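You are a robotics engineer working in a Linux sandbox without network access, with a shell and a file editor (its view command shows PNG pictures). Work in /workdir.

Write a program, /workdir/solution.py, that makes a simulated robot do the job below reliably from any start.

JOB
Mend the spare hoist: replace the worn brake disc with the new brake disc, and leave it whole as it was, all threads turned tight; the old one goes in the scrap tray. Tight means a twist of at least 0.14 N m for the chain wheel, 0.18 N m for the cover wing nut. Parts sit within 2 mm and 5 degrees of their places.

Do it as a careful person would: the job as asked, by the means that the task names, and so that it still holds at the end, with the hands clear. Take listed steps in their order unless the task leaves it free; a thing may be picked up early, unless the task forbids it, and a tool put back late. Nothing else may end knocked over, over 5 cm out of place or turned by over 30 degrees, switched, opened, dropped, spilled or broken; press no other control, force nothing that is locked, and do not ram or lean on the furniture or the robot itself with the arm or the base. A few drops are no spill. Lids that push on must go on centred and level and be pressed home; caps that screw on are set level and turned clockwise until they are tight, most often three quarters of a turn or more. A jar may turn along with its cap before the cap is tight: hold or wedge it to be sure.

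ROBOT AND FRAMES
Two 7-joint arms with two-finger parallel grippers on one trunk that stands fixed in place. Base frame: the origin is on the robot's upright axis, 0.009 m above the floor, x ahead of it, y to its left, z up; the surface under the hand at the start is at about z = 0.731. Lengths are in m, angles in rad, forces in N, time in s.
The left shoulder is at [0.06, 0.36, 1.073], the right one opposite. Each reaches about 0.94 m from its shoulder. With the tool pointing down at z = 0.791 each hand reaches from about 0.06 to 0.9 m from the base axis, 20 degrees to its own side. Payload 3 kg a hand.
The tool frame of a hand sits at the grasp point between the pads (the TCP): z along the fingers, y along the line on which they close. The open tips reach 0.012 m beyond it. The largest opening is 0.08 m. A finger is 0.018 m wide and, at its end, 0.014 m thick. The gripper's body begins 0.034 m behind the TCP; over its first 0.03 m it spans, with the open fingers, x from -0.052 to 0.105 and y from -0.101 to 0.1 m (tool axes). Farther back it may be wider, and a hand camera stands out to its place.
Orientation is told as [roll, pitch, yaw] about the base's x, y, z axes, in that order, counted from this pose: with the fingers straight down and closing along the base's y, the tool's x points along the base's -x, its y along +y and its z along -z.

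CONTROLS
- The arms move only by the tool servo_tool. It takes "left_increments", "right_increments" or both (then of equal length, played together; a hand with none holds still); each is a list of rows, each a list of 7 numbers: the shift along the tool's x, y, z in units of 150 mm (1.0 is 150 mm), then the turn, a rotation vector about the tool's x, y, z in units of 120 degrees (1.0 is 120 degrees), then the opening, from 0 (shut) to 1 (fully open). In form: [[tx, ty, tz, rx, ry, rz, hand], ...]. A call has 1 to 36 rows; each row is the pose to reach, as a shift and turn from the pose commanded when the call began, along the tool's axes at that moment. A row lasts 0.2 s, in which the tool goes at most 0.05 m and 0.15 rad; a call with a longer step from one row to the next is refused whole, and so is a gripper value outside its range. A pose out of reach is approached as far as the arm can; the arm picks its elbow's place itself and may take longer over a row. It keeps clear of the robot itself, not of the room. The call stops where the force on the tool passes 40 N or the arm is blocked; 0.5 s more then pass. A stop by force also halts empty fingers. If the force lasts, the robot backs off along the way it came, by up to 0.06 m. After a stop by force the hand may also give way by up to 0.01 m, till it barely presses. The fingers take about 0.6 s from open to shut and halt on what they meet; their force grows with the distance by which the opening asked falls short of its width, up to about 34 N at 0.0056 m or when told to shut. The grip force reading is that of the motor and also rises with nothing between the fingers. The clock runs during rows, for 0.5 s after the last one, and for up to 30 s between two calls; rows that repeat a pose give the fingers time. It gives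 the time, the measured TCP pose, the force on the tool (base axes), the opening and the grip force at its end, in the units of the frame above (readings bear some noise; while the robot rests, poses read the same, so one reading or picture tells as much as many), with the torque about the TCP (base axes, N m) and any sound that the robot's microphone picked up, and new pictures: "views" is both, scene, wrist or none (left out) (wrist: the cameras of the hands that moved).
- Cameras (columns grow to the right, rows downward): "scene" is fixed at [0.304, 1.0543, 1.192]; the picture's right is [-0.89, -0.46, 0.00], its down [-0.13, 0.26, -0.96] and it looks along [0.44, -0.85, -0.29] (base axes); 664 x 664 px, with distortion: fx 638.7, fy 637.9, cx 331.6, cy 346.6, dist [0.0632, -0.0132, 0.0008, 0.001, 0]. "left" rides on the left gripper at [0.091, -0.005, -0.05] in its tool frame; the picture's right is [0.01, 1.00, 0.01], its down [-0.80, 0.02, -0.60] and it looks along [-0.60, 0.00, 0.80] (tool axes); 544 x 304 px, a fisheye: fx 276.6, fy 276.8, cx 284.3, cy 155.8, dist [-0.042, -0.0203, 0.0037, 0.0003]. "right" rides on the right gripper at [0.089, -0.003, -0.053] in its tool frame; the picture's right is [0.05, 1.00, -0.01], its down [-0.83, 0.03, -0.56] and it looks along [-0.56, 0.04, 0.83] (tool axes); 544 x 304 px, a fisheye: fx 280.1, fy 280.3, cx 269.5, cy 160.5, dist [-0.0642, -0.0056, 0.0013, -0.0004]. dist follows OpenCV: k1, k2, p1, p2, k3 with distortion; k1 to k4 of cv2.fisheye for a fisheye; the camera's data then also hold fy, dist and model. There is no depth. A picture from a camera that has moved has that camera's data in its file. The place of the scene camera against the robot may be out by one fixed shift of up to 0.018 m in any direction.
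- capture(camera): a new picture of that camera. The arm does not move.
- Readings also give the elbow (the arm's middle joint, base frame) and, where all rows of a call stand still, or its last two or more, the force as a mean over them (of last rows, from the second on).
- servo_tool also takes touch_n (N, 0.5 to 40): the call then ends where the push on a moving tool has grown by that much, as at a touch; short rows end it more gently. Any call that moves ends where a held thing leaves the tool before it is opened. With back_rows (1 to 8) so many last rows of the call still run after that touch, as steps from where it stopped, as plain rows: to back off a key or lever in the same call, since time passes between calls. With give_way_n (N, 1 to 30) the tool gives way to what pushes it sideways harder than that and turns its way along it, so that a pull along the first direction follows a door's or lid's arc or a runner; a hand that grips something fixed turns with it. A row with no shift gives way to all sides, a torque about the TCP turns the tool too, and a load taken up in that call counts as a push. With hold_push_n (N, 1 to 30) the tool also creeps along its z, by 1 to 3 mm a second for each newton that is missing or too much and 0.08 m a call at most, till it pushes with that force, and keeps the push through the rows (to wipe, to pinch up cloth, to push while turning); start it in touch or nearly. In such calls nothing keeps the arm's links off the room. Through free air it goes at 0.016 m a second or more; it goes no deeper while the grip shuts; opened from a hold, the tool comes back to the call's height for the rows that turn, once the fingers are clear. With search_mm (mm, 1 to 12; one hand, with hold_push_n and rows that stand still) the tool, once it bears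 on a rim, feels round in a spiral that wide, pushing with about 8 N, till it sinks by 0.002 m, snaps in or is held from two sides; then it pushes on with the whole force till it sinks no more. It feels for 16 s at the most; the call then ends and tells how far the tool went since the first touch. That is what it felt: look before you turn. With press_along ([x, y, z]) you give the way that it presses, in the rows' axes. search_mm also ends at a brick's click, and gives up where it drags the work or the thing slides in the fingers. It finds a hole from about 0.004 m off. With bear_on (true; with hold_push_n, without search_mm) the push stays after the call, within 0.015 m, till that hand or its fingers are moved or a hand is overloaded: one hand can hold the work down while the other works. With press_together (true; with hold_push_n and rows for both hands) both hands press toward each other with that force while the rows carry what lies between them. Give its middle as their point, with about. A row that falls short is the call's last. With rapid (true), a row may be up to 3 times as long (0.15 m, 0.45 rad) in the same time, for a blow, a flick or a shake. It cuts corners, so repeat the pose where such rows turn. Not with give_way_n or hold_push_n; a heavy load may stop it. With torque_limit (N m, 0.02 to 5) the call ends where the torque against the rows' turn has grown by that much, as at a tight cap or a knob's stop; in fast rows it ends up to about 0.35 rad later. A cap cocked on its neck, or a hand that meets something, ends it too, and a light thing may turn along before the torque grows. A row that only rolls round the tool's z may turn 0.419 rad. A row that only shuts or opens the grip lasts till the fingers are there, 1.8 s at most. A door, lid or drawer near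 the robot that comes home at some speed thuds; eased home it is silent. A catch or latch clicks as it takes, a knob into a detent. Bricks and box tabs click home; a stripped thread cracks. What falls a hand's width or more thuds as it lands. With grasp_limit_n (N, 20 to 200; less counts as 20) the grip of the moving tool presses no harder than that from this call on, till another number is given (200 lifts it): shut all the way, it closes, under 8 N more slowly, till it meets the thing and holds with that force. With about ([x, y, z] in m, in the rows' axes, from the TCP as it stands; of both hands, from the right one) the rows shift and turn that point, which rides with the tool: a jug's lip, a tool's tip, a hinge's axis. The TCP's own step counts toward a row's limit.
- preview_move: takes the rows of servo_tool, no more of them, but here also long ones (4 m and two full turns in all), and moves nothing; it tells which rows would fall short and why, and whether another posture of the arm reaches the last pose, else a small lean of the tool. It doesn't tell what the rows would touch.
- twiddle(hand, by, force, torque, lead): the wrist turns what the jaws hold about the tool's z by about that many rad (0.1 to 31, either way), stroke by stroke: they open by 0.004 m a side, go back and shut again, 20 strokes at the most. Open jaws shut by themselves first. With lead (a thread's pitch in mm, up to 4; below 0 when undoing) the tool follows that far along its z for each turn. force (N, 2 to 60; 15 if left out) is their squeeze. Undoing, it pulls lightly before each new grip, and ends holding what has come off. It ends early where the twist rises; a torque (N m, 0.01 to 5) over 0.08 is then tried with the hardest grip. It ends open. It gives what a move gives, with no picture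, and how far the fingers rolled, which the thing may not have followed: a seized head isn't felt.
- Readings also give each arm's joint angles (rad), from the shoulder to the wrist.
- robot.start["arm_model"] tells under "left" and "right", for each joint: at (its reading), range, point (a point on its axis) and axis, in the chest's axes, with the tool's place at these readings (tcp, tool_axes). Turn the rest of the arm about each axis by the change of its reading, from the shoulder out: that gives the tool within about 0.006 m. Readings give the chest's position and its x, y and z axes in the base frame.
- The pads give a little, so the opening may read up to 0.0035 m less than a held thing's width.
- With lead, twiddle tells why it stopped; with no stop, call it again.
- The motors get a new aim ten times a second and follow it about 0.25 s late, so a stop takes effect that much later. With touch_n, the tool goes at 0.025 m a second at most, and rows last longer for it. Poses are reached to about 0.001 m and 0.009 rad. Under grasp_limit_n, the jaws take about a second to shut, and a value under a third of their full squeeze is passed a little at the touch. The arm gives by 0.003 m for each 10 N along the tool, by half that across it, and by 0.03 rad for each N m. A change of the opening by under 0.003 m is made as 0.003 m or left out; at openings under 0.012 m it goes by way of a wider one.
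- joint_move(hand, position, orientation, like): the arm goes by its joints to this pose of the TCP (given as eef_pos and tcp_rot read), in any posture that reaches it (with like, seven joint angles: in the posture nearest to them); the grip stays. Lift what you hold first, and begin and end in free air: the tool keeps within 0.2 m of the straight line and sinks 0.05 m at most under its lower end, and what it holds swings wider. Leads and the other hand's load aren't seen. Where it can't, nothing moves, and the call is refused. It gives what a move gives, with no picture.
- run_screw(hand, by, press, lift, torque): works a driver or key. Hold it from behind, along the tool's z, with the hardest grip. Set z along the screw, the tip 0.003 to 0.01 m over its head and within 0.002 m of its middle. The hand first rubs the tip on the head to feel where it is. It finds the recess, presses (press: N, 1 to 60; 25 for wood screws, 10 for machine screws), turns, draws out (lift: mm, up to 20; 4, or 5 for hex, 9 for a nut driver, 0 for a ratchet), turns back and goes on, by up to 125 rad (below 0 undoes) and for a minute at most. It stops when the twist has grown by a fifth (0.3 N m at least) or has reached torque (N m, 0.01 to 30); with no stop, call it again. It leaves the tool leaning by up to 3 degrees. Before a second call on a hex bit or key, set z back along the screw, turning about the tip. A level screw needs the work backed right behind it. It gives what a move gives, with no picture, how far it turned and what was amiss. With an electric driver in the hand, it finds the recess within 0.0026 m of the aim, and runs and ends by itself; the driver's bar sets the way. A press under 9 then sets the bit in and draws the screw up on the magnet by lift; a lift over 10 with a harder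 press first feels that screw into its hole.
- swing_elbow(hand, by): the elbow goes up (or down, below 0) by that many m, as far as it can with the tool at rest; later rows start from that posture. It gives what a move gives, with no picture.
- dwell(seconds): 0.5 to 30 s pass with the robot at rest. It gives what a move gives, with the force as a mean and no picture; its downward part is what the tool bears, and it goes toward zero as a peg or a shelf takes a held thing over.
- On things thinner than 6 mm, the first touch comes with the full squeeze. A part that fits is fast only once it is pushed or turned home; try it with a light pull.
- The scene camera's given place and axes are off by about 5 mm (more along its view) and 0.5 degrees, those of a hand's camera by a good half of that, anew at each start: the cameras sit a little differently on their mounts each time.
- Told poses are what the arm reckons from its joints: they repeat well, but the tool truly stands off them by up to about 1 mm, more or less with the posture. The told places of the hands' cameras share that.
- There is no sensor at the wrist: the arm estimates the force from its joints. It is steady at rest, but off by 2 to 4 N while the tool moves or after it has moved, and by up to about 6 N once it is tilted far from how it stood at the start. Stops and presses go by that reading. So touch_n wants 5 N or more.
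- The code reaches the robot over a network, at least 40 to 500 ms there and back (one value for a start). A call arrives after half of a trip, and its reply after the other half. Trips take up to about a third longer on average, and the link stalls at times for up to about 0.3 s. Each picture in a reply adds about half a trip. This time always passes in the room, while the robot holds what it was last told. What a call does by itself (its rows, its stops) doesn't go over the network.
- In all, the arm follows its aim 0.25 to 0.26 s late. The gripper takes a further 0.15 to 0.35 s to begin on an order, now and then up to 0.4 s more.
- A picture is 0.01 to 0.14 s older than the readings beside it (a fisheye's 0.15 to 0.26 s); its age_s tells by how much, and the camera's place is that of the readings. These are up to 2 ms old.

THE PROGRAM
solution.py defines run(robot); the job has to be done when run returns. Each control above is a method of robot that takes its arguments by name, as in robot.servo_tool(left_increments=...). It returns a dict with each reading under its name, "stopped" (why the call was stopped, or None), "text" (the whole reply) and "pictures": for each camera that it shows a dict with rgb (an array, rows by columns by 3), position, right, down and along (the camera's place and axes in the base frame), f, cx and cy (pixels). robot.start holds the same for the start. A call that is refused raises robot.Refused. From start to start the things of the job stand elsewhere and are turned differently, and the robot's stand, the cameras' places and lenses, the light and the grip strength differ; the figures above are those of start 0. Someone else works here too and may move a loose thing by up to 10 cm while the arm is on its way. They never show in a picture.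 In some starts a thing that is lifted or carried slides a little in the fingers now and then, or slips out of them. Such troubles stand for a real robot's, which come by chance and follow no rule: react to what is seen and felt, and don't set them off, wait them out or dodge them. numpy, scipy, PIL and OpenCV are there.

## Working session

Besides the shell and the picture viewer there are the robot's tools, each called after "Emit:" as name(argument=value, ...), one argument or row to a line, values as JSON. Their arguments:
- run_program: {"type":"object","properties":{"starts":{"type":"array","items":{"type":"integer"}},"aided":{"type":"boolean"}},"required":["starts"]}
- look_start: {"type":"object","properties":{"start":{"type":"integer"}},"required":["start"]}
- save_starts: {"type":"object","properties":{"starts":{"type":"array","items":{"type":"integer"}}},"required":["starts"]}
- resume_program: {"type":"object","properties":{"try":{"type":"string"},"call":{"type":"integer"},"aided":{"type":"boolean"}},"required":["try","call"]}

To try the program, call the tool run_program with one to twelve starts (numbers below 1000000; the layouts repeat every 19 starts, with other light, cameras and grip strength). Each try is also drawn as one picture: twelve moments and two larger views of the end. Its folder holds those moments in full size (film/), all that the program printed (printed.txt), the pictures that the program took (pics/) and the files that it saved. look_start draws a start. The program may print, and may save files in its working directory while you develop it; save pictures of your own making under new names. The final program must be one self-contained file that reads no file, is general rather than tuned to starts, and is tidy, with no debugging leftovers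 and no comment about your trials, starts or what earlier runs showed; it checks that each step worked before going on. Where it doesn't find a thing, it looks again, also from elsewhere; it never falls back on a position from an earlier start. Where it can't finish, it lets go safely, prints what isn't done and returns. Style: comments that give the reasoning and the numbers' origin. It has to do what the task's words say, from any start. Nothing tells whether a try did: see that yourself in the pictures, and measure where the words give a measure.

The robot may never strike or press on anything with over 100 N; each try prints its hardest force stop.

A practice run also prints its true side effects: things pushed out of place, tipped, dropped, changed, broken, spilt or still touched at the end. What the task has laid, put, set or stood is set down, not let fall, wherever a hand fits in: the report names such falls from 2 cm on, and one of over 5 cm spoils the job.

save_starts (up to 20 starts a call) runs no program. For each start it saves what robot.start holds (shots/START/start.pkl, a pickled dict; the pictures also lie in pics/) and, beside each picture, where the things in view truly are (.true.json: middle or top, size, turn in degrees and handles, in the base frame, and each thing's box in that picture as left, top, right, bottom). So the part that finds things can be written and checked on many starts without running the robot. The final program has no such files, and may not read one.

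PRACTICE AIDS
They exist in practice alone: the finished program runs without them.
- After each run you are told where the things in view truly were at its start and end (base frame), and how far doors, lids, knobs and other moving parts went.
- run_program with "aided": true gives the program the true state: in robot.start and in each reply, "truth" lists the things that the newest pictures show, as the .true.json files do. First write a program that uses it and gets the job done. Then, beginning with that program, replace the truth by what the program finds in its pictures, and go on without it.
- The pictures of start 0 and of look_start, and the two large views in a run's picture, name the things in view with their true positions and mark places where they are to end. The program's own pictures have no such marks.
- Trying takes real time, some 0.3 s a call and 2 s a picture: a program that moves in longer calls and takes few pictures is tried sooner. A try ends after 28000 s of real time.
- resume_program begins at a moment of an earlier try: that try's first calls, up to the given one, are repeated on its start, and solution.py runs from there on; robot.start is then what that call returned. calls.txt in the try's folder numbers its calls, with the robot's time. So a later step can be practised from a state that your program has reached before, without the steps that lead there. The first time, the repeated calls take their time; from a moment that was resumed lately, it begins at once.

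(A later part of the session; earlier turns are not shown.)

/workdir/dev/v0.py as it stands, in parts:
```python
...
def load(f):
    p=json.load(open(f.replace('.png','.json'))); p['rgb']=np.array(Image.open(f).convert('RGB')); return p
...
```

```bash
cd /workdir && cat src/e_job.py
```

```text
# --------------------------------------------------------------------------
# The job
# --------------------------------------------------------------------------

# The shaft stands higher over the disc than the fingers are long, so discs are
# taken with the hand leaning; then the lower corners of the pads do the pinching.
LEAN = np.radians(33)
PINCH = np.array([-0.007, 0.0, 0.012])
LONGEST_THREAD = 0.024
TIGHT = 0.33  # N m as read. The reading is good to 0.15 N m, and the job asks for 0.14 and 0.18.
TRIES = 4


class Part:
    """One part: its kind, the arm that handles it, its seat, and where its foot is now."""

    def __init__(self, kind, arm, scale, aside=np.zeros(3), yaw=0.0):
        self.kind, self.arm, self.scale = kind, arm, scale
        self.seat = arm.dome + scale * (aside + kind.seat * UP)
        self.place, self.yaw = self.seat, yaw
        self.entry = 0.0
        self.width = kind.width * scale
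        self.opening = self.width + kind.play
        self.grip = kind.tips * scale + TIP  # The TCP's height over the foot.


class Job:
    def __init__(self, robot):
        self.robot = robot
        self.left, self.right = self.arms = Arm(robot, "left"), Arm(robot, "right")
        self.busy = set(self.arms)
        self.travel_height = 0.0
        self.taken = []  # Places on the table, each with the room that it needs.

    # ---- Moving about

    def retire(self, arm):
        """Take an arm out of the other's way."""
        arm.then(z=max(arm.aim[2], self.travel_height)).then(lean=0)
        arm.then([0.38, 0.48 * arm.sign, 1.1], yaw=0).go()
        self.busy.discard(arm)

    def travel(self, arm, at, yaw, lean=0.0, opening=None):
        """Go up, across above the hoist, and down to `at`."""
        for other in self.busy - {arm}:
            self.retire(other)
        self.busy.add(arm)
        if np.linalg.norm(arm.aim[:2] - at[:2]) > 0.01:
            arm.then(z=max(arm.aim[2], self.travel_height))
            arm.then(at, z=max(at[2], self.travel_height), yaw=yaw, lean=lean, opening=opening)
        else:
            arm.then(z=max(arm.aim[2], at[2]))
        arm.then(at, yaw=yaw, lean=lean, opening=opening).go()

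    def free_spot(self, arm, room):
        """A place on the table between the hoist and the robot, as far as need be from all else."""
        offsets = np.mgrid[-0.31:-0.165:0.01, -0.25:0.255:0.01].reshape(2, -1).T
        spots = arm.dome[:2] + offsets
        crowding = np.maximum(np.linalg.norm(spots - arm.shoulder, axis=1) - 0.68, 0)
        for place, its_room in self.taken:
            crowding += np.maximum(max(room, its_room) - np.linalg.norm(spots - place[:2], axis=1), 0)
        spot = np.r_[spots[np.argmin(20 * crowding + np.linalg.norm(offsets, axis=1))], arm.table]
        self.taken.append((spot, room))
        return spot

    # ---- Taking and leaving parts

    def reach_round(self, part, yaw):
        """Bring the open fingers down on both sides of a part."""
        at = part.place + part.grip * UP
        self.travel(part.arm, at + 0.03 * UP, yaw, opening=part.opening)
        part.arm.then(at, step=0.005).go(touch_n=10)

    @staticmethod
    def shut(part):
        arm = part.arm
        arm.then(opening=0).play()
        if abs(arm.width - part.width) > 0.0025:
            raise Trouble(f"the fingers did not close on the {part.kind.name}")

    def fetch(self, part, yaw):
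        """Pick a part up from the table, with the hand's yaw as near to `yaw` as the part allows."""
        self.locate(part, yaw)
        self.reach_round(part, nearest(part.yaw + part.kind.across, yaw, part.kind.period))
        self.shut(part)

    def set_down(self, part):
        """Stand the held part on its spot on the table."""
        arm = part.arm
        self.travel(arm, part.spot + (part.grip + 0.02) * UP, arm.aim[3])
        if arm.touch(part.spot[2] + part.grip - 0.01) is None:
            raise Trouble("the table was not felt")
        part.place, part.yaw = part.spot, arm.aim[3] - part.kind.across
        arm.then(opening=part.opening).then(z=arm.aim[2] + 0.04).go()

    @staticmethod
    def comes_up(part):
        """Pull lightly at the held part; if it stays where it is, ease off again."""
        arm, height, before = part.arm, part.arm.aim[2], part.arm.position[2]
        arm.then(z=height + part.kind.pull, rest=2).play()
        if arm.position[2] - before > 0.002:
            return True
        arm.then(z=height, rest=1)
        return False

    # ---- Threads

    def grip_anew(self, part, height, yaw):
        """Let go, roll the hand to `yaw` above the part, and take it again."""
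        arm = part.arm
        arm.then(opening=part.opening).then(part.seat, z=height + part.kind.hop, rest=1)
        arm.then(yaw=yaw, turn=0.4, rest=1).then(z=height, step=0.012).go()
        self.shut(part)

    def unscrew(self, part):
        """Undo a part by half turns until it lifts, noting how long its thread is."""
        arm, kind = part.arm, part.kind
        first, last = arm.middle_yaw - np.pi / 2, arm.middle_yaw + np.pi / 2
        self.reach_round(part, nearest(part.yaw, first + np.pi / 4, kind.period))
        self.shut(part)
        while part.entry < LONGEST_THREAD * part.scale:
            part.entry += kind.pitch * (last - arm.aim[3]) / (2 * np.pi)
            height = part.place[2] + part.grip + part.entry
            arm.then(z=height, yaw=last, turn=0.4, rest=1).play()
            if self.comes_up(part):
                arm.then(z=self.travel_height, step=0.01).go()
                return
            self.grip_anew(part, height, first)
        raise Trouble(f"the {kind.name} does not come off")

    def slip_on(self, part, yaw):
        """Lower the held part over its shaft or studs; how far it stays above where it came free."""
        arm = part.arm
        rest = part.seat + (part.entry + part.grip) * UP
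        self.travel(arm, np.r_[rest[:2], arm.dome[2] + part.grip + 0.008], yaw)
        arm.then(rest[:2]).go()
        if arm.touch(rest[2] - 0.008) is None:
            return -np.inf
        for _ in range(2):
            if arm.position[2] < rest[2] + 0.0015 or arm.then(rest=2).play(search_mm=5, hold_push_n=8):
                break
        return arm.position[2] - rest[2]

    def start_thread(self, part):
        """Set the held part on its thread and give it half a turn; whether the thread has caught."""
        arm = part.arm
        if abs(self.slip_on(part, arm.middle_yaw + np.pi / 2)) > 0.005:
            return False
        # If the part sits off the TCP, half a turn carries the TCP to the other side of the axis.
        opposite, height = 2 * part.seat - arm.position, arm.position[2] - part.kind.pitch / 2
        arm.then(z=arm.aim[2] - 0.002).then(opposite, z=height - 0.002, yaw=arm.middle_yaw - np.pi / 2)
        arm.then(z=height, rest=1).play()
        return not self.comes_up(part)

    @staticmethod
    def twists_tight(arm, idle):
        """Turn on in small steps until the twist reads tight. One way only: a degree back loosens the wheel."""
        twists = []
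        for _ in range(32):
            arm.then(yaw=arm.aim[3] - 0.02, rest=1).play()
            twists.append(arm.torque[2] - idle)
            if sum(twists[-3:]) / 3 >= TIGHT:
                arm.then(yaw=arm.aim[3] - 0.08, turn=0.02, rest=1).play()
                return True
        return False

    def screw_home(self, part):
        arm, kind = part.arm, part.kind
        last = arm.middle_yaw - np.pi / 2
        left = part.entry - kind.pitch / 2
        while left > -0.005:
            if arm.aim[3] < last + 0.3:
                self.grip_anew(part, part.seat[2] + part.grip + max(left, 0), arm.aim[3] + np.pi)
            left -= kind.pitch * (arm.aim[3] - last) / (2 * np.pi)
            turn, limit = (0.12, 0.3) if left < kind.pitch / 2 else (0.4, 0.5)
            arm.then(z=part.seat[2] + part.grip + max(left, 0), yaw=last, turn=turn)
            if not arm.play(torque_limit=limit) and self.twists_tight(arm, np.mean(arm.idle_twists[-8:])):
                arm.then(opening=part.opening).then(z=self.travel_height).go()
                if left > kind.pitch:
                    raise Trouble(f"the {kind.name} jams above its seat")
                part.place = part.seat
                return
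            left += kind.pitch * (arm.aim[3] - last) / (2 * np.pi)
        raise Trouble(f"the {kind.name} does not get tight")

    def screw_on(self, part):
        for _ in range(TRIES):
            self.fetch(part, part.arm.middle_yaw)
            if self.start_thread(part):
                return self.screw_home(part)
            self.set_down(part)
        raise Trouble(f"the {part.kind.name} does not take its thread")

    # ---- Cover and cap

    def pull_off(self, part):
        self.reach_round(part, nearest(part.yaw + part.kind.across, part.arm.middle_yaw, part.kind.period))
        self.shut(part)
        part.arm.then(z=self.travel_height, step=0.004).go()
        self.shut(part)

    def fit_cap(self, cap):
        arm = cap.arm
        for _ in range(TRIES):
            self.fetch(cap, arm.middle_yaw)
            if abs(self.slip_on(cap, arm.middle_yaw)) < 0.005:
                break
            self.set_down(cap)
        else:
            raise Trouble("the shaft cap does not go on")
        top = cap.seat[2] + cap.kind.height * cap.scale + TIP
        arm.then(opening=cap.opening).then(cap.seat, z=top + 0.01).then(opening=0).go()
        arm.touch(top - 0.003)
        for _ in range(8):
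            arm.then(z=arm.aim[2] - 0.003, rest=2).play()
            if arm.force[2] > 32 or "snap" in arm.reply["text"]:
                break
        home = "snap" in arm.reply["text"] or abs(arm.position[2] - top) < 0.001
        arm.then(z=self.travel_height).go()
        if not home:
            raise Trouble("the shaft cap does not snap home")

    def fit_cover(self, cover):
        arm = cover.arm
        yaw = nearest(self.stud_yaw + COVER.across, arm.middle_yaw)
        for _ in range(TRIES):
            self.fetch(cover, arm.middle_yaw)
            if abs(self.slip_on(cover, yaw)) < 0.005:
                return arm.then(opening=cover.opening).then(z=self.travel_height).go()
            self.set_down(cover)
        raise Trouble("the cover does not go over its studs")

    # ---- Discs

    def pinch_disc(self, disc, yaw):
        arm = disc.arm
        at = disc.place - attitude(yaw, LEAN) @ PINCH
        self.travel(arm, at + 0.018 * UP, yaw, LEAN, opening=0.7 * disc.width)
        top = arm.then(at[:2]).touch(at[2] - 0.002)
        if top is None:
            raise Trouble(f"the {disc.kind.name} was not felt")
        arm.then(z=top + 0.003).then(opening=disc.opening).then(at, z=top - 0.0055 * disc.scale, rest=2).play()
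        self.shut(disc)
        arm.then(z=self.travel_height, step=0.01).go()
        self.shut(disc)
        return top - at[2]

    def scrap_worn_disc(self, disc):
        arm = disc.arm
        yaw = nearest(self.stud_yaw + np.pi / 2, -np.pi * arm.sign, np.pi)
        self.pinch_disc(disc, yaw)
        self.locate_tray()
        lean, yaw = np.radians(22), -np.pi * arm.sign
        at = self.tray + 0.004 * UP - attitude(yaw, lean) @ PINCH
        self.travel(arm, at + 0.025 * UP, yaw, lean)
        arm.touch(at[2] - 0.004)
        arm.then(opening=disc.opening).then(z=self.travel_height).go()
        self.locate_tray()

    def fit_new_disc(self, disc):
        arm = disc.arm
        yaw = self.locate_disc(disc)
        self.pinch_disc(disc, yaw)
        yaw = nearest(self.stud_yaw + np.pi / 2, -np.pi * arm.sign, np.pi)
        at = disc.seat - attitude(yaw, LEAN) @ PINCH
        self.travel(arm, at + 0.065 * UP, yaw, LEAN)
        height = arm.then(at[:2]).touch(at[2] - 0.004)
        if height > at[2] + 0.004:
            arm.then(rest=2).play(search_mm=4, hold_push_n=8, press_along=(-arm.aim_axes[2]).tolist())
        if arm.position[2] > at[2] + 0.004:
            raise Trouble("the new disc does not go on")
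        arm.then(opening=disc.opening).then(z=self.travel_height, step=0.015).go()
        self.look(arm)

    def disc_yaw(self, disc):
        """The yaw nearest to leaning toward the robot at which the wide hand stays clear of the hoist."""
        arm = disc.arm
        body = np.mgrid[-0.05:0.051:0.05, -0.1:0.101:0.02, -0.16:-0.03:0.03].reshape(3, -1).T

        def merit(turn):
            points = disc.place + body @ attitude(turn - np.pi * arm.sign, LEAN).T
            return min(np.linalg.norm((points - arm.dome)[:, :2], axis=1).min(), 0.11) - 0.005 * abs(turn)
        return max(np.arange(-0.7, 1.6, 0.1) * arm.sign, key=merit) - np.pi * arm.sign

    def nearer_arm(self, place):
        return min(self.arms, key=lambda arm: np.linalg.norm(place[:2] - arm.shoulder))

    def steps(self):
        self.survey()
        scale, main = self.scale, self.nearer_arm(self.left.dome)
        studs = [about_z(self.stud_yaw)[:, 0] * STUD * side for side in (-1, 1)]
        nuts = [Part(NUT, self.nearer_arm(main.dome + stud), scale, stud) for stud in studs]
        cover, cap, wheel = (Part(kind, main, scale, yaw=self.stud_yaw) for kind in (COVER, CAP, WHEEL))
        worn, new = Part(WORN_DISC, self.right, scale), Part(NEW_DISC, self.left, scale)
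        new.place = self.new_place
        self.taken = [(self.new_place, 0.2), (self.tray, 0.2)]
        for part in (wheel, cap, *nuts, cover):
            part.spot = self.free_spot(part.arm, part.kind.room)
        for nut in nuts:
            self.locate(nut, nut.arm.middle_yaw)
            self.unscrew(nut)
            self.set_down(nut)
        for part in cover, cap:
            self.pull_off(part)
            self.set_down(part)
        self.unscrew(wheel)
        self.set_down(wheel)
        self.scrap_worn_disc(worn)
        self.fit_new_disc(new)
        self.screw_on(wheel)
        self.fit_cap(cap)
        self.fit_cover(cover)
        for nut in nuts:
            self.screw_on(nut)
        for arm in list(self.busy):
            self.retire(arm)
```

```bash
cd /workdir && cat src/b_vision.py dev/log.py dev/aided.py dev/lg.sh dev/v0.py dev/mont.py
```

```text
# --------------------------------------------------------------------------
# Pictures and shapes
# --------------------------------------------------------------------------

class View:
    """One picture, its camera, and the maps that the finders work on."""

    def __init__(self, picture, mount=np.zeros(6)):
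        self.picture = picture
        self.remount(mount)
        rgb = cv2.GaussianBlur(picture["rgb"].astype(np.float32), (0, 0), 0.8)
        # Logarithms make a contrast count the same in sun and in shade; the
        # offset keeps the grain of the darkest pixels from counting as one.
        self.log = np.log(rgb + 10.0)
        across, down = (cv2.Sobel(self.log, cv2.CV_32F, i, 1 - i, scale=1 / 8) for i in (1, 0))
        self.slopes = np.dstack([(a * b).mean(2) for a, b in
                                 ((across, across), (across, down), (down, down))])

    def remount(self, mount):
        """Correct the told camera pose by a shift and a turn in the camera's own axes."""
        told = np.array([self.picture[k] for k in ("right", "down", "along")]).T
        self.eye = np.array(self.picture["position"]) + told @ mount[:3]
        self.axes = told @ Rotation.from_rotvec(mount[3:]).as_matrix()

    def project(self, points):
        """Pixels of base-frame points; what lies outside the lens's field lands off the picture."""
        x, y, z = np.moveaxis((points - self.eye) @ self.axes, -1, 0)
        p, k = self.picture, self.picture["dist"]
        radius = np.hypot(x, y) + 1e-9
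        angle = np.arctan2(radius, z)
        if p["model"] == "fisheye":
            a2 = angle * angle
            gain = angle * (1 + a2 * (k[0] + a2 * (k[1] + a2 * (k[2] + a2 * k[3])))) / radius
        else:  # The scene camera only gives rough places, so its tangential terms are left out.
            z = np.maximum(z, 1e-3)
            r2 = (radius / z) ** 2
            gain = (1 + r2 * (k[0] + r2 * k[1])) / z
        pixels = np.stack([p["cx"] + p["f"] * x * gain, p["cy"] + p["fy"] * y * gain], -1)
        pixels[angle > 1.0] = -100.0  # The fisheyes' pictures turn black beyond this angle.
        return pixels

    def inside(self, pixels, margin=2):
        rows, columns = self.log.shape[:2]
        return ((pixels >= margin) & (pixels < [columns - margin, rows - margin])).all(-1)

    @staticmethod
    def sample(image, pixels):
        """Values of a map at a two-dimensional array of pixels; zero off the picture."""
        return cv2.remap(image, pixels.astype(np.float32), None, cv2.INTER_LINEAR)

    def edge_pixels(self, points, tangents):
        """Pixels of points on edges, and the edges' unit normals in the picture."""
        pixels = self.project(points)
        run = self.project(points + 1e-4 * tangents) - pixels
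        run /= np.linalg.norm(run, axis=-1, keepdims=True) + 1e-12
        return pixels, run[..., ::-1] * [1, -1]


def circle(radius, x=0.0, sides=48):
    angles = np.arange(sides) * 2 * np.pi / sides
    return np.stack([x + radius * np.cos(angles), radius * np.sin(angles)], 1)


class Prism:
    """The convex hull of a flat outline, drawn out from `low` to `high` along the third axis."""

    def __init__(self, outline, low, high, axes=np.eye(3)):
        outline = np.array(outline)[ConvexHull(outline).vertices]
        n = len(outline)
        lower, upper = (np.c_[outline, np.full(n, z)] @ axes.T for z in (low, high))
        following = np.roll(np.arange(n), -1)
        walls = np.cross(lower[following] - lower, axes[:, 2])
        walls /= np.linalg.norm(walls, axis=1, keepdims=True)
        self.normals = np.vstack([walls, -axes[:, 2], axes[:, 2]])
        self.offsets = np.r_[(walls * lower).sum(1), -low, high]
        self.starts = np.vstack([lower, upper, lower[following]])
        self.ends = np.vstack([lower[following], upper[following], upper[following]])
        self.faces = np.c_[np.tile(np.arange(n), 3), np.r_[[n] * n, [n + 1] * n, following]]

    def edges(self, eye, spacing):
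        """Points and directions along the outline and the sharp creases seen from `eye`."""
        facing = (self.normals @ eye > self.offsets)[self.faces]
        sharp = (self.normals[self.faces[:, 0]] * self.normals[self.faces[:, 1]]).sum(1) < 0.5
        drawn = (facing[:, 0] != facing[:, 1]) | (facing[:, 0] & sharp)
        starts, runs = self.starts[drawn], (self.ends - self.starts)[drawn]
        lengths = np.linalg.norm(runs, axis=1)
        reached = np.r_[0, np.cumsum(lengths)]
        marks = np.arange(spacing / 2, reached[-1], spacing)
        which = np.searchsorted(reached, marks) - 1
        tangents = runs[which] / lengths[which, None]
        return starts[which] + tangents * (marks - reached[which])[:, None], tangents

    def hides(self, points, eye):
        """Whether the sight lines from these points to `eye` pass through the prism."""
        outside = points @ self.normals.T - self.offsets + 2e-4
        rate = (eye - points) @ self.normals.T + 1e-12
        crossing = -outside / rate
        enter = np.where(rate < 0, crossing, 0).max(1)
        leave = np.where(rate > 0, crossing, 1).min(1)
        return np.maximum(enter, 0) < leave


def visible_edges(shape, eye, spacing):
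    """Edge points and directions of a list of prisms, in its own frame, as seen from `eye`."""
    points, tangents = map(np.vstack, zip(*(prism.edges(eye, spacing) for prism in shape)))
    seen = ~np.any([prism.hides(points, eye) for prism in shape], 0)
    return points[seen], tangents[seen]


import sys as _sys, json as _json, traceback as _tb
_LOG=open('log.txt','w')
def things(r):
    t=r.get('truth') or []
    return t['things'] if isinstance(t,dict) else t
_SHORT={'hoist cover':'cover','cover wing nut':'nut','shaft cap':'cap','chain wheel':'wheel','worn brake disc':'worn','new brake disc':'new','scrap tray':'tray','disc rest':'rest','ratchet':'ratchet','bronze backing ring':'ring'}
_seen=[]
_read=Arm.read
def _logged(self,r):
    _read(self,r)
    f=_sys._getframe(1); names=[]
    while f:
        n=f.f_code.co_name
        if n in ('run','steps'): break
        if n not in ('play','<lambda>'): names.append(n)
        f=f.f_back
    if not hasattr(self,'aim'): return
    ex=[l.replace('the left tool went since the first touch','went').replace('the right tool went since the first touch','went') for l in r['text'].split('\n') if l.startswith(('heard','the '))]
    now=[(_SHORT[o['name']],*o['centre'][:2],o['foot_top_z'][0],o['yaw'],o['tilt']) for o in things(r) if o['name'] in _SHORT]
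    ch=[o for o in now if o not in _seen[-60:]]; _seen.extend(now)
    st=(r['stopped'] or '').split('hand): ')[-1]
    st='TOUCH' if 'changed by as much' in st else 'TORQUE' if 'torque grew' in st else st[:60]
    print('%.0f %s %s p=%s r=%s F=%s Tz=%.2f w=%s/%.0f %s %s %s'%(r['clock'],self.side[0].upper(),'/'.join(names[::-1][-4:]),self.position.tolist(),r[self.side+'_tcp_rot'],self.force.tolist(),self.torque[2],self.width,r[self.side+'_finger_force'],st,ex or '',ch or ''),file=_LOG,flush=True)
Arm.read=_logged
def note(*a): print('##',*a,file=_LOG,flush=True)

_LOOKS=[]
_FULL={'wing nut':'cover wing nut','cover':'hoist cover','shaft cap':'shaft cap','chain wheel':'chain wheel','new disc':'new brake disc','worn disc':'worn brake disc'}
class Aided(Job):
    def look(self,arm,tag=''):
        r=self.robot.capture(camera=arm.side)
        _LOOKS.append(dict(tag=tag,side=arm.side,position=list(map(float,r['pictures'][arm.side]['position'])),truth=things(r)))
        _json.dump(_LOOKS,open('looks.json','w'))
        return things(r)
    def pick(self,T,name,near=None):
        c=[o for o in T if o['name']==name]
        if not c: return None,None
        o=c[0] if near is None else min(c,key=lambda o:np.linalg.norm(np.array(o['centre'])-near))
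        return np.r_[o['centre'][:2],o['foot_top_z'][0]],o
    def survey(self):
        T=things(self.robot.start)
        for arm in self.arms:
            arm.then([0.58,0.24*arm.sign,1.12],yaw=0,lean=0.3).go(); T=self.look(arm,'overview')+T
        p,o=self.pick(T,'hoist cover'); self.scale=o['size'][0]/0.15
        ns=sorted([np.array(n['centre']) for n in {str(n['centre']):n for n in T if n['name']=='cover wing nut'}.values()],key=lambda c:-c[1])
        self.stud_yaw=np.radians(o['yaw'])
        dome=np.r_[p[:2],o['foot_top_z'][1]]
        self.new_place=self.pick(T,'new brake disc')[0]; self.tray=self.pick(T,'scrap tray')[0]
        self.travel_height=dome[2]+0.06
        main=self.nearer_arm(dome)
        for arm in sorted(self.arms,key=lambda a:a is not main):
            for dx,dy,dz,yaw,lean in ((-0.02,0,0.13,0,0),(0,0,0.07,1.3,0),(0,0.06,0.06,0,0),(0,-0.06,0.06,0,0),(0,0,0.07,-1.57,0),(0,0,0.05,-3.14,0.2),(-0.04,0,0.06,-3.14,LEAN)):
                at=dome+[dx,dy,dz]
                out=(at-0.2*attitude(yaw*arm.sign,lean)[:,2])[:2]-arm.shoulder
                at[:2]-=out*max(0,1-0.77/np.linalg.norm(out))
                self.travel(arm,at,yaw*arm.sign,lean,opening=0.08); self.look(arm,'survey')
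            if arm is main:
                self.travel(arm,dome+(TIP+0.012)*UP,arm.middle_yaw,opening=0)
                z=arm.touch(dome[2]+TIP-0.006)
                note('dome',arm.side,z-TIP-dome[2],dome,self.scale)
            arm.dome=np.r_[dome[:2],z-TIP]; arm.table=z-TIP-0.161*self.scale
    def locate(self,part,yaw,lean=0):
        arm=part.arm
        for k in range(5):
            self.travel(arm,part.place+(part.grip+0.06)*UP,yaw,lean,opening=0.08)
            p,o=self.pick(self.look(arm,part.kind.name),_FULL[part.kind.name],part.place)
            if p is None:
                self.travel(arm,part.place+0.22*UP,yaw,0.3)
                p,o=self.pick(self.look(arm,'wide '+part.kind.name),_FULL[part.kind.name],part.place)
            d=np.linalg.norm(p-part.place); part.place=p; part.yaw=np.radians(o['yaw'])
            if d<0.01: return
            print('MOVED',part.kind.name,d)
    def locate_disc(self,disc):
        while True:
            p=disc.place; yaw=self.disc_yaw(disc); self.locate(disc,yaw,LEAN)
            if np.linalg.norm(p-disc.place)<0.01: return yaw
    def locate_tray(self):
        arm=self.right
        self.travel(arm,self.tray+[-0.04,0,0.16],np.pi,LEAN)
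        p,o=self.pick(self.look(arm,'tray'),'scrap tray')
        if np.linalg.norm(p-self.tray)>0.005: print('MOVED tray')
        self.tray=p
def run(robot):
    try: Aided(robot).steps(); print('done')
    except Exception as e: print(repr(e)); note(_tb.format_exc())
#!/bin/bash
# lg.sh run from to
awk -v a=$2 -v b=$3 '$1!="##"{t=$1} t>=a && t<=b' /workdir/runs/$1/log.txt | grep -v '^  ' | sed 's/it sank and bears.*the comm/SANK/; s/, /,/g' | cut -c1-${4:-230}
import numpy as np, cv2, json, glob, sys
from PIL import Image
from scipy.spatial import ConvexHull
from scipy.spatial.transform import Rotation
from scipy.optimize import least_squares
exec(open('/workdir/src/b_vision.py').read())
def about_z(a): return Rotation.from_euler('z',a).as_matrix()
def load(f):
    p=json.load(open(f.replace('.png','.json'))); p['rgb']=np.array(Image.open(f).convert('RGB')); return p
def overlay(v,items,sc=3,crop=None,gamma=0.7):
    im=(255*(v.picture['rgb']/255.)**gamma).astype(np.uint8)
    im=cv2.resize(im,None,fx=sc,fy=sc,interpolation=cv2.INTER_CUBIC); al=[]
    for shape,pos,R,s in items:
        P,T=visible_edges(shape,R.T@(v.eye-pos)/s,0.0015)
        px=v.project(pos+s*P@R.T); al.append(px)
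        for q in px: cv2.circle(im,tuple(np.round(((q+0.5)*sc-0.5)*8).astype(int)),8,(0,255,255),-1,cv2.LINE_AA,3)
    if crop:
        c=np.median(np.vstack(al),0)*sc; w,h=crop
        im=cv2.getRectSubPix(im,(w,h),(float(c[0]),float(c[1])))
    return im
def grid(ims,cols,name='/workdir/pics/m.png'):
    ims=list(ims)
    while len(ims)%cols: ims.append(ims[0]*0)
    Image.fromarray(np.vstack([np.hstack(ims[i:i+cols]) for i in range(0,len(ims),cols)])).save(name)
import sys
from PIL import Image, ImageDraw
# usage: mont.py cols scale files...
cols=int(sys.argv[1]); sc=float(sys.argv[2]); fs=sys.argv[3:]
ims=[]
for f in fs:
    crop=None
    if '@' in f: f,c=f.split('@'); crop=tuple(map(int,c.split(',')))
    im=Image.open(f).convert('RGB')
    if crop: im=im.crop(crop)
    im=im.resize((int(im.width*sc),int(im.height*sc)),Image.BICUBIC)
    ImageDraw.Draw(im).text((3,3),f[-40:],fill=(255,255,0)); ims.append(im)
w=max(i.width for i in ims); h=max(i.height for i in ims)
W=Image.new('RGB',(w*cols,h*((len(ims)+cols-1)//cols)))
for k,i in enumerate(ims): W.paste(i,((k%cols)*w,(k//cols)*h))
W.save('/workdir/pics/m.png')
```

```bash
cd /workdir && tail -12 runs/020_start14/log.txt | cut -c1-330; echo; grep -n "cover" runs/020_start1/log.txt | tail -12 | cut -c1-330; echo; tail -8 runs/020_start3/log.txt | cut -c1-300; ls runs/020_start2 runs/020_start2/pics | head -80
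```

```text
    p=disc.place; yaw=self.disc_yaw(disc); self.locate(disc,yaw,LEAN)
                                           ~~~~~~~~~~~^^^^^^^^^^^^^^^
  File "solution.py", line 569, in locate
    self.travel(arm,part.place+(part.grip+0.06)*UP,yaw,lean,opening=0.08)
    ~~~~~~~~~~~^^^^^^^^^^^^^^^^^^^^^^^^^^^^^^^^^^^^^^^^^^^^^^^^^^^^^^^^^^
  File "solution.py", line 239, in travel
    arm.then(at, yaw=yaw, lean=lean, opening=opening).go()
    ~~~~~~~~~~~~~~~~~~~~~~~~~~~~~~~~~~~~~~~~~~~~~~~~~~~~^^
  File "solution.py", line 140, in go
    raise Trouble(f"the {self.side} hand met something on its way")
<run_path>.Trouble: the left hand met something on its way


1:2 L survey/go p=[0.5803, 0.2401, 1.1199] r=[0.002, 0.297, -0.004] F=[-0.4, -1.3, -1.5] Tz=-0.11 w=0.0801/0   [('ring', 0.733, 0.042, 0.825, -93.0, 0), ('ratchet', 0.733, 0.042, 0.831, -93.0, 0), ('new', 0.585, 0.236, 0.759, -125.0, 0), ('cover', 0.733, 0.042, 0.855, -93.0, 0), ('wheel', 0.733, 0.042, 0.845, -93.0, 0), ('nut', 
132:346 L pull_off/go p=[0.7333, 0.0421, 0.9572] r=[-0.002, 0.004, -0.051] F=[-0.9, -0.1, -2.8] Tz=0.00 w=0.0473/42   [('cover', 0.733, 0.042, 0.923, -93.0, 0)]
134:350 L set_down/travel/go p=[0.4528, -0.1881, 0.7939] r=[0.0, 0.002, -0.058] F=[-1.6, 0.6, -0.3] Tz=0.10 w=0.0473/42   [('cover', 0.453, -0.188, 0.76, -94.0, 0)]
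135:354 L set_down/touch p=[0.4532, -0.1877, 0.7747] r=[0.0, 0.002, -0.049] F=[-1.6, -2.1, 0.9] Tz=0.15 w=0.0473/42 TOUCH  [('cover', 0.453, -0.188, 0.741, -93.0, 0)]
137:357 L set_down/go p=[0.4531, -0.1875, 0.8138] r=[0.0, 0.002, -0.049] F=[-1.7, -0.2, -1.0] Tz=0.01 w=0.0614/0   [('cover', 0.453, -0.181, 0.78, -93.0, 1)]
138:361 L pull_off/reach_round/travel/go p=[0.7326, 0.0419, 0.9228] r=[0.004, -0.002, -1.204] F=[-2.3, -0.6, 0.0] Tz=0.05 w=0.0473/42   [('cover', 0.733, 0.042, 0.889, -159.0, 1)]
139:363 L pull_off/reach_round/go p=[0.7329, 0.0425, 0.8921] r=[0.004, 0.0, -1.206] F=[-1.5, -1.2, 1.0] Tz=0.06 w=0.0473/42   [('cover', 0.733, 0.043, 0.859, -159.0, 1)]

  File "solution.py", line 484, in steps
    part.spot = self.free_spot(part.arm, part.kind.room)
                ~~~~~~~~~~~~~~^^^^^^^^^^^^^^^^^^^^^^^^^^
  File "solution.py", line 247, in free_spot
    crowding += np.maximum(max(room, its_room) - np.linalg.norm(spots - place[:2], axis=1), 0)
                                                                        ~~~~~^^^^
TypeError: 'NoneType' object is not subscriptable

runs/020_start2:
calls.txt
film
film.png
log.txt
looks.json
pics
printed.txt
solution.py

runs/020_start2/pics:
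000_left.json
000_left.png
000_right.json
000_right.png
000_scene.json
000_scene.png
002_left.json
002_left.png
004_right.json
004_right.png
008_left.json
008_left.png
011_left.json
011_left.png
013_left.json
013_left.png
016_left.json
016_left.png
018_left.json
018_left.png
021_left.json
021_left.png
023_left.json
023_left.png
031_right.json
031_right.png
034_right.json
034_right.png
037_right.json
037_right.png
039_right.json
039_right.png
042_right.json
042_right.png
044_right.json
044_right.png
047_right.json
047_right.png
051_left.json
051_left.png
110_right.json
110_right.png
213_right.json
213_right.png
221_right.json
221_right.png
225_left.json
225_left.png
238_left.json
238_left.png
240_left.json
240_left.png
268_left.json
268_left.png
288_left.json
288_left.png
299_left.json
299_left.png
351_right.json
351_right.png
```

View /workdir/runs/020_start2/film.png

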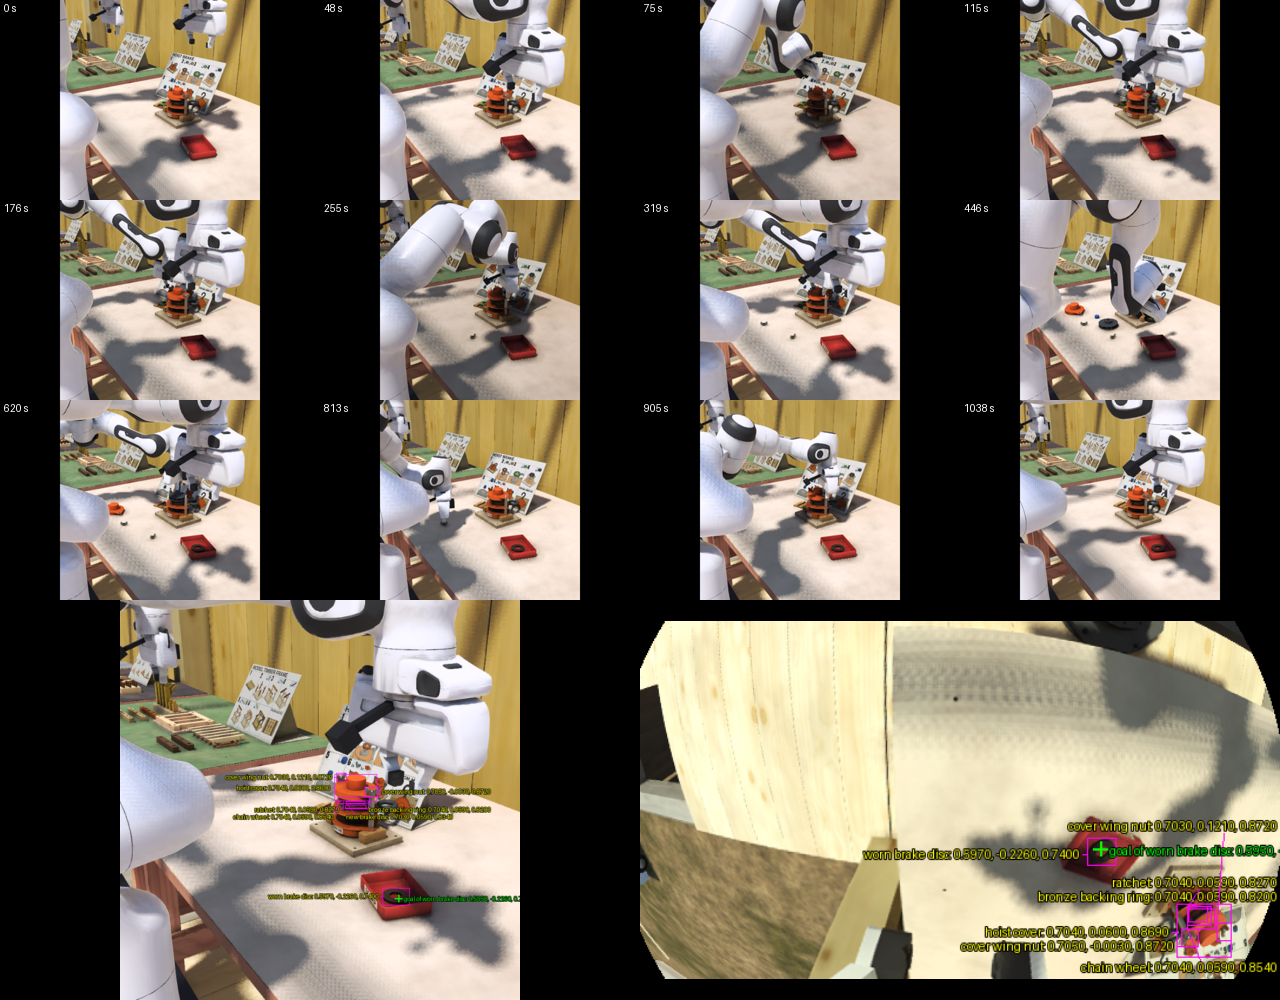

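```bash
cd /workdir && python3 - <<'E'
import json,glob,os
for s in sorted(map(int,os.listdir('shots'))):
    T={}
    for f in glob.glob(f'shots/{s}/pics/*.true.json')+glob.glob(f'shots/{s}/*.true.json'):
        t=json.load(open(f)); t=t['things'] if isinstance(t,dict) else t
        for o in t: T[o['name']]=o
    c=T.get('hoist cover')
    print(s,{k[:9]:round(T[k]['foot_top_z'][0]-c['foot_top_z'][1],3) for k in T if k in('worn brake disc','bronze backing ring','ratchet','new brake disc','chain wheel','scrap tray')}, sorted(k[:7] for k in T))
E
grep -n "" runs/020_start14/log.txt | grep -v '^[0-9]*: ' | tail -8 | cut -c1-300; tail -4 runs/020_start14/calls.txt | cut -c1-400
```

```text
0 {'bronze ba': -0.073, 'ratchet': -0.067, 'new brake': -0.141, 'chain whe': -0.053, 'worn brak': -0.059, 'scrap tra': -0.158} ['bronze ', 'chain w', 'cover w', 'hoist c', 'hoist s', 'new bra', 'ratchet', 'scrap t', 'worn br']
1 {'bronze ba': -0.072, 'ratchet': -0.066, 'new brake': -0.138, 'chain whe': -0.052, 'scrap tra': -0.156} ['bronze ', 'chain w', 'cover w', 'disc re', 'hoist c', 'hoist s', 'new bra', 'ratchet', 'scrap t']
2 {'bronze ba': -0.072, 'ratchet': -0.067, 'new brake': -0.141, 'chain whe': -0.052, 'worn brak': -0.058, 'scrap tra': -0.157} ['bronze ', 'chain w', 'cover w', 'hoist c', 'hoist s', 'new bra', 'ratchet', 'scrap t', 'worn br']
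3 {'bronze ba': -0.071, 'ratchet': -0.066, 'new brake': -0.139, 'chain whe': -0.051, 'worn brak': -0.057} ['bronze ', 'chain w', 'cover w', 'disc re', 'hoist c', 'hoist s', 'new bra', 'ratchet', 'worn br']
4 {'bronze ba': -0.072, 'ratchet': -0.066, 'new brake': -0.139, 'chain whe': -0.052, 'worn brak': -0.058, 'scrap tra': -0.157} ['bronze ', 'chain w', 'cover w', 'disc re', 'hoist c', 'hoist s', 'new bra', 'ratchet', 'scrap t', 'worn br']
5 {'bronze ba': -0.072, 'ratchet': -0.066, 'new brake': -0.14, 'chain whe': -0.052} ['bronze ', 'chain w', 'cover w', 'hoist c', 'hoist s', 'new bra', 'ratchet']
6 {'bronze ba': -0.077, 'ratchet': -0.071, 'new brake': -0.149, 'chain whe': -0.055, 'worn brak': -0.062, 'scrap tra': -0.167} ['bronze ', 'chain w', 'cover w', 'disc re', 'hoist c', 'hoist s', 'new bra', 'ratchet', 'scrap t', 'worn br']
7 {'bronze ba': -0.072, 'ratchet': -0.066, 'new brake': -0.139, 'chain whe': -0.052, 'worn brak': -0.058, 'scrap tra': -0.157} ['bronze ', 'chain w', 'cover w', 'disc re', 'hoist c', 'hoist s', 'new bra', 'ratchet', 'scrap t', 'worn br']
8 {'bronze ba': -0.072, 'ratchet': -0.066, 'new brake': -0.14, 'chain whe': -0.052, 'worn brak': -0.058, 'scrap tra': -0.156} ['bronze ', 'chain w', 'cover w', 'disc re', 'hoist c', 'hoist s', 'new bra', 'ratchet', 'scrap t', 'worn br']
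9 {'bronze ba': -0.072, 'ratchet': -0.067, 'new brake': -0.14, 'chain whe': -0.052, 'scrap tra': -0.157} ['bronze ', 'chain w', 'cover w', 'disc re', 'hoist c', 'hoist s', 'new bra', 'ratchet', 'scrap t']
10 {'bronze ba': -0.077, 'ratchet': -0.071, 'new brake': -0.151, 'chain whe': -0.055, 'worn brak': -0.062, 'scrap tra': -0.167} ['bronze ', 'chain w', 'cover w', 'disc re', 'hoist c', 'hoist s', 'new bra', 'ratchet', 'scrap t', 'worn br']
11 {'bronze ba': -0.072, 'ratchet': -0.067, 'new brake': -0.141, 'chain whe': -0.052, 'worn brak': -0.058, 'scrap tra': -0.158} ['bronze ', 'chain w', 'cover w', 'disc re', 'hoist c', 'hoist s', 'new bra', 'ratchet', 'scrap t', 'worn br']
12 {'bronze ba': -0.072, 'ratchet': -0.067, 'new brake': -0.14, 'chain whe': -0.052, 'worn brak': -0.058, 'scrap tra': -0.156} ['bronze ', 'chain w', 'cover w', 'disc re', 'hoist c', 'hoist s', 'new bra', 'ratchet', 'scrap t', 'worn br']
13 {'bronze ba': -0.074, 'ratchet': -0.068, 'new brake': -0.144, 'chain whe': -0.053, 'scrap tra': -0.16} ['bronze ', 'chain w', 'cover w', 'disc re', 'hoist c', 'hoist s', 'new bra', 'ratchet', 'scrap t']
14 {'bronze ba': -0.077, 'ratchet': -0.071, 'new brake': -0.149, 'chain whe': -0.055, 'worn brak': -0.062} ['bronze ', 'chain w', 'cover w', 'disc re', 'hoist c', 'hoist s', 'new bra', 'ratchet', 'worn br']
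15 {'bronze ba': -0.077, 'ratchet': -0.071, 'new brake': -0.149, 'chain whe': -0.056, 'worn brak': -0.062} ['bronze ', 'chain w', 'cover w', 'disc re', 'hoist c', 'hoist s', 'new bra', 'ratchet', 'worn br']
16 {'bronze ba': -0.072, 'ratchet': -0.066, 'new brake': -0.138, 'chain whe': -0.052} ['bronze ', 'chain w', 'cover w', 'disc re', 'hoist c', 'hoist l', 'hoist s', 'new bra', 'ratchet']
17 {'bronze ba': -0.074, 'ratchet': -0.069, 'new brake': -0.144, 'chain whe': -0.054, 'worn brak': -0.06} ['bronze ', 'chain w', 'cover w', 'disc re', 'hoist c', 'hoist s', 'new bra', 'ratchet', 'worn br']
18 {'bronze ba': -0.074, 'ratchet': -0.068, 'new brake': -0.142, 'chain whe': -0.053, 'worn brak': -0.059, 'scrap tra': -0.16} ['bronze ', 'chain w', 'cover w', 'disc re', 'hoist c', 'hoist l', 'hoist s', 'new bra', 'ratchet', 'scrap t', 'worn br']
19 {'bronze ba': -0.073, 'ratchet': -0.067, 'new brake': -0.141, 'chain whe': -0.053, 'scrap tra': -0.158} ['bronze ', 'chain w', 'cover w', 'disc re', 'hoist c', 'hoist s', 'new bra', 'ratchet', 'scrap t']
20 {'bronze ba': -0.072, 'ratchet': -0.066, 'new brake': -0.138, 'chain whe': -0.052, 'worn brak': -0.058, 'scrap tra': -0.156} ['bronze ', 'chain w', 'cover w', 'disc re', 'hoist c', 'hoist s', 'new bra', 'ratchet', 'scrap t', 'worn br']
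25 {'bronze ba': -0.077, 'ratchet': -0.071, 'new brake': -0.149, 'chain whe': -0.055, 'worn brak': -0.062, 'scrap tra': -0.167} ['bronze ', 'chain w', 'cover w', 'disc re', 'hoist c', 'hoist l', 'hoist s', 'new bra', 'ratchet', 'scrap t', 'worn br']
38 {'bronze ba': -0.073, 'ratchet': -0.067, 'new brake': -0.141, 'chain whe': -0.053, 'worn brak': -0.059, 'scrap tra': -0.158} ['bronze ', 'chain w', 'cover w', 'disc re', 'hoist c', 'hoist s', 'new bra', 'ratchet', 'scrap t', 'worn br']
44 {'bronze ba': -0.077, 'ratchet': -0.071, 'new brake': -0.149, 'chain whe': -0.055, 'worn brak': -0.062} ['bronze ', 'chain w', 'cover w', 'disc re', 'hoist c', 'hoist s', 'new bra', 'ratchet', 'worn br']
183:549 R scrap_worn_disc/touch p=[0.7601, -0.2968, 0.7656] r=[-0.002, 0.384, -3.141] F=[-2.2, 4.0, 3.3] Tz=-0.07 w=0.0544/38 TOUCH  [('worn', 0.758, -0.297, 0.751, -90.0, 0)]
184:552 R scrap_worn_disc/go p=[0.7593, -0.2969, 0.9729] r=[-0.002, 0.384, -3.141] F=[-1.8, 1.4, 2.7] Tz=0.09 w=0.0614/0   [('worn', 0.757, -0.297, 0.751, -90.0, 0)]
185:555 R scrap_worn_disc/locate_tray/travel/go p=[0.717, -0.2962, 0.9072] r=[0.006, 0.578, -3.142] F=[-2.0, 2.8, 3.2] Tz=-0.08 w=0.0614/0   
186:563 R locate/travel/retire/go p=[0.3803, -0.4801, 1.1003] r=[0.0, 0.002, -0.005] F=[-1.6, 3.3, 2.7] Tz=0.07 w=0.0614/0   
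187:570 L locate_disc/locate/travel/go p=[0.7975, 0.2323, 0.8738] r=[0.005, 0.573, 2.737] F=[0.1, -1.9, -2.9] Tz=0.22 w=0.0797/0 the force on the tool passed its limit at 98 N (the readings  [('rest', 0.803, 0.235, 0.747, -106.0, 0)]
188:## Traceback (most recent call last):
208:<run_path>.Trouble: the left hand met something on its way
209:
203 554.7 s servo_tool
204 555.2 s capture
205 562.8 s servo_tool
206 570.2 s servo_tool
```

```bash
cd /workdir && sed -n 133,138p runs/020_start1/log.txt | cut -c1-250; sed -n 133,145p runs/020_start1/calls.txt | cut -c1-250; echo; grep -n "set_down" runs/020_start2/log.txt | cut -c1-220 | head -30
```

```text
346 L pull_off/shut p=[0.7333, 0.0421, 0.9571] r=[-0.002, 0.004, -0.051] F=[-0.6, -0.4, -2.7] Tz=0.00 w=0.0473/42   
350 L set_down/travel/go p=[0.4528, -0.1881, 0.7939] r=[0.0, 0.002, -0.058] F=[-1.6, 0.6, -0.3] Tz=0.10 w=0.0473/42   [('cover', 0.453, -0.188, 0.76, -94.0, 0)]
354 L set_down/touch p=[0.4532, -0.1877, 0.7747] r=[0.0, 0.002, -0.049] F=[-1.6, -2.1, 0.9] Tz=0.15 w=0.0473/42 TOUCH  [('cover', 0.453, -0.188, 0.741, -93.0, 0)]
355 L set_down/touch p=[0.4532, -0.1878, 0.7746] r=[0.0, 0.002, -0.049] F=[-1.2, -1.4, 0.2] Tz=0.09 w=0.0473/42 TOUCH  
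357 L set_down/go p=[0.4531, -0.1875, 0.8138] r=[0.0, 0.002, -0.049] F=[-1.7, -0.2, -1.0] Tz=0.01 w=0.0614/0   [('cover', 0.453, -0.181, 0.78, -93.0, 1)]
361 L pull_off/reach_round/travel/go p=[0.7326, 0.0419, 0.9228] r=[0.004, -0.002, -1.204] F=[-2.3, -0.6, 0.0] Tz=0.05 w=0.0473/42   [('cover', 0.733, 0.042, 0.889, -159.0, 1)]
133 302.2 s servo_tool
134 303.4 s servo_tool
135 308.1 s servo_tool
136 309.4 s servo_tool
137 311.8 s servo_tool
138 313.0 s servo_tool
139 315.5 s servo_tool
140 319.3 s servo_tool
141 322.3 s servo_tool
142 323.5 s servo_tool
143 325.5 s servo_tool
144 331.7 s servo_tool
145 336.1 s servo_tool

63:188 L set_down/travel/go p=[0.4937, -0.051, 0.7681] r=[0.002, 0.0, 0.368] F=[2.6, -0.8, -1.3] Tz=-0.10 w=0.0148/30   [('nut', 0.494, -0.051, 0.752, 17.0, 0)]
64:192 L set_down/touch p=[0.4938, -0.0514, 0.7498] r=[0.002, 0.0, 0.368] F=[1.4, -1.5, -1.0] Tz=0.04 w=0.0148/30 TOUCH  [('nut', 0.494, -0.052, 0.733, 17.0, 0)]
65:193 L set_down/touch p=[0.4938, -0.0514, 0.7498] r=[0.002, 0.0, 0.368] F=[1.6, -2.5, -1.5] Tz=-0.02 w=0.0148/30 TOUCH  
66:195 L set_down/go p=[0.494, -0.0513, 0.7896] r=[0.002, 0.0, 0.368] F=[0.7, -2.2, -2.5] Tz=-0.05 w=0.0289/0   
104:299 R set_down/travel/go p=[0.4432, 0.1285, 0.768] r=[0.0, 0.0, 2.773] F=[-1.0, 2.3, -0.2] Tz=0.09 w=0.0148/30   [('nut', 0.443, 0.129, 0.752, -21.0, 0)]
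105:302 R set_down/touch p=[0.4432, 0.1289, 0.749] r=[0.0, 0.0, 2.773] F=[0.0, 2.0, 1.3] Tz=0.09 w=0.0148/30 TOUCH  [('nut', 0.443, 0.129, 0.733, -21.0, 0)]
106:303 R set_down/touch p=[0.4434, 0.1289, 0.749] r=[0.0, 0.0, 2.773] F=[-1.6, 2.6, 0.5] Tz=0.08 w=0.0148/30 TOUCH  [('nut', 0.444, 0.129, 0.733, -21.0, 0)]
107:306 R set_down/go p=[0.4435, 0.1286, 0.7889] r=[0.0, 0.0, 2.771] F=[-1.7, 1.5, -1.1] Tz=0.11 w=0.0289/0   
114:331 L set_down/travel/go p=[0.4742, 0.3086, 0.7864] r=[0.002, 0.002, 0.018] F=[1.5, -1.8, -4.4] Tz=-0.03 w=0.0476/30   [('cover', 0.473, 0.308, 0.752, -89.0, 0)]
115:334 L set_down/touch p=[0.4736, 0.3084, 0.7672] r=[0.002, 0.002, 0.019] F=[1.6, -1.4, -2.7] Tz=-0.07 w=0.0476/30 TOUCH  [('cover', 0.473, 0.308, 0.734, -89.0, 0)]
116:335 L set_down/touch p=[0.4736, 0.3084, 0.7669] r=[0.002, 0.002, 0.018] F=[0.8, -1.9, -2.3] Tz=-0.06 w=0.0476/30 TOUCH  [('cover', 0.473, 0.308, 0.733, -89.0, 0)]
117:337 L set_down/go p=[0.4737, 0.3088, 0.8065] r=[0.002, 0.002, 0.019] F=[0.5, -0.8, -2.7] Tz=-0.05 w=0.0616/0   
123:355 L set_down/travel/go p=[0.5337, 0.1695, 0.7672] r=[0.0, 0.0, -1.204] F=[2.1, -0.1, -0.4] Tz=-0.01 w=0.0211/30   
124:358 L set_down/touch p=[0.5337, 0.1693, 0.7477] r=[-0.002, 0.0, -1.204] F=[-0.1, -1.5, -3.3] Tz=-0.07 w=0.0211/31 TOUCH  
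125:360 L set_down/touch p=[0.5338, 0.1692, 0.7477] r=[0.0, 0.0, -1.204] F=[-0.5, -1.2, -1.5] Tz=-0.02 w=0.0211/30 TOUCH  
126:362 L set_down/go p=[0.5338, 0.1691, 0.7876] r=[-0.002, 0.0, -1.204] F=[1.0, -0.9, -0.9] Tz=0.00 w=0.0351/0   
145:412 L set_down/travel/go p=[0.534, 0.0594, 0.789] r=[-0.002, 0.003, 0.372] F=[2.8, -1.2, -4.4] Tz=-0.03 w=0.0354/30   [('wheel', 0.535, 0.059, 0.752, -131.0, 1)]
146:415 L set_down/touch p=[0.5343, 0.0593, 0.7699] r=[0.002, -0.002, 0.373] F=[1.6, -2.1, -3.4] Tz=0.12 w=0.0354/30 TOUCH  [('wheel', 0.535, 0.059, 0.733, -131.0, 0)]
147:416 L set_down/touch p=[0.5343, 0.0593, 0.7699] r=[0.002, -0.004, 0.373] F=[1.9, -1.7, -2.9] Tz=0.02 w=0.0354/30 TOUCH  
148:418 L set_down/go p=[0.5336, 0.0589, 0.8097] r=[0.002, -0.002, 0.373] F=[0.2, -2.1, -1.1] Tz=-0.21 w=0.0494/0   
```

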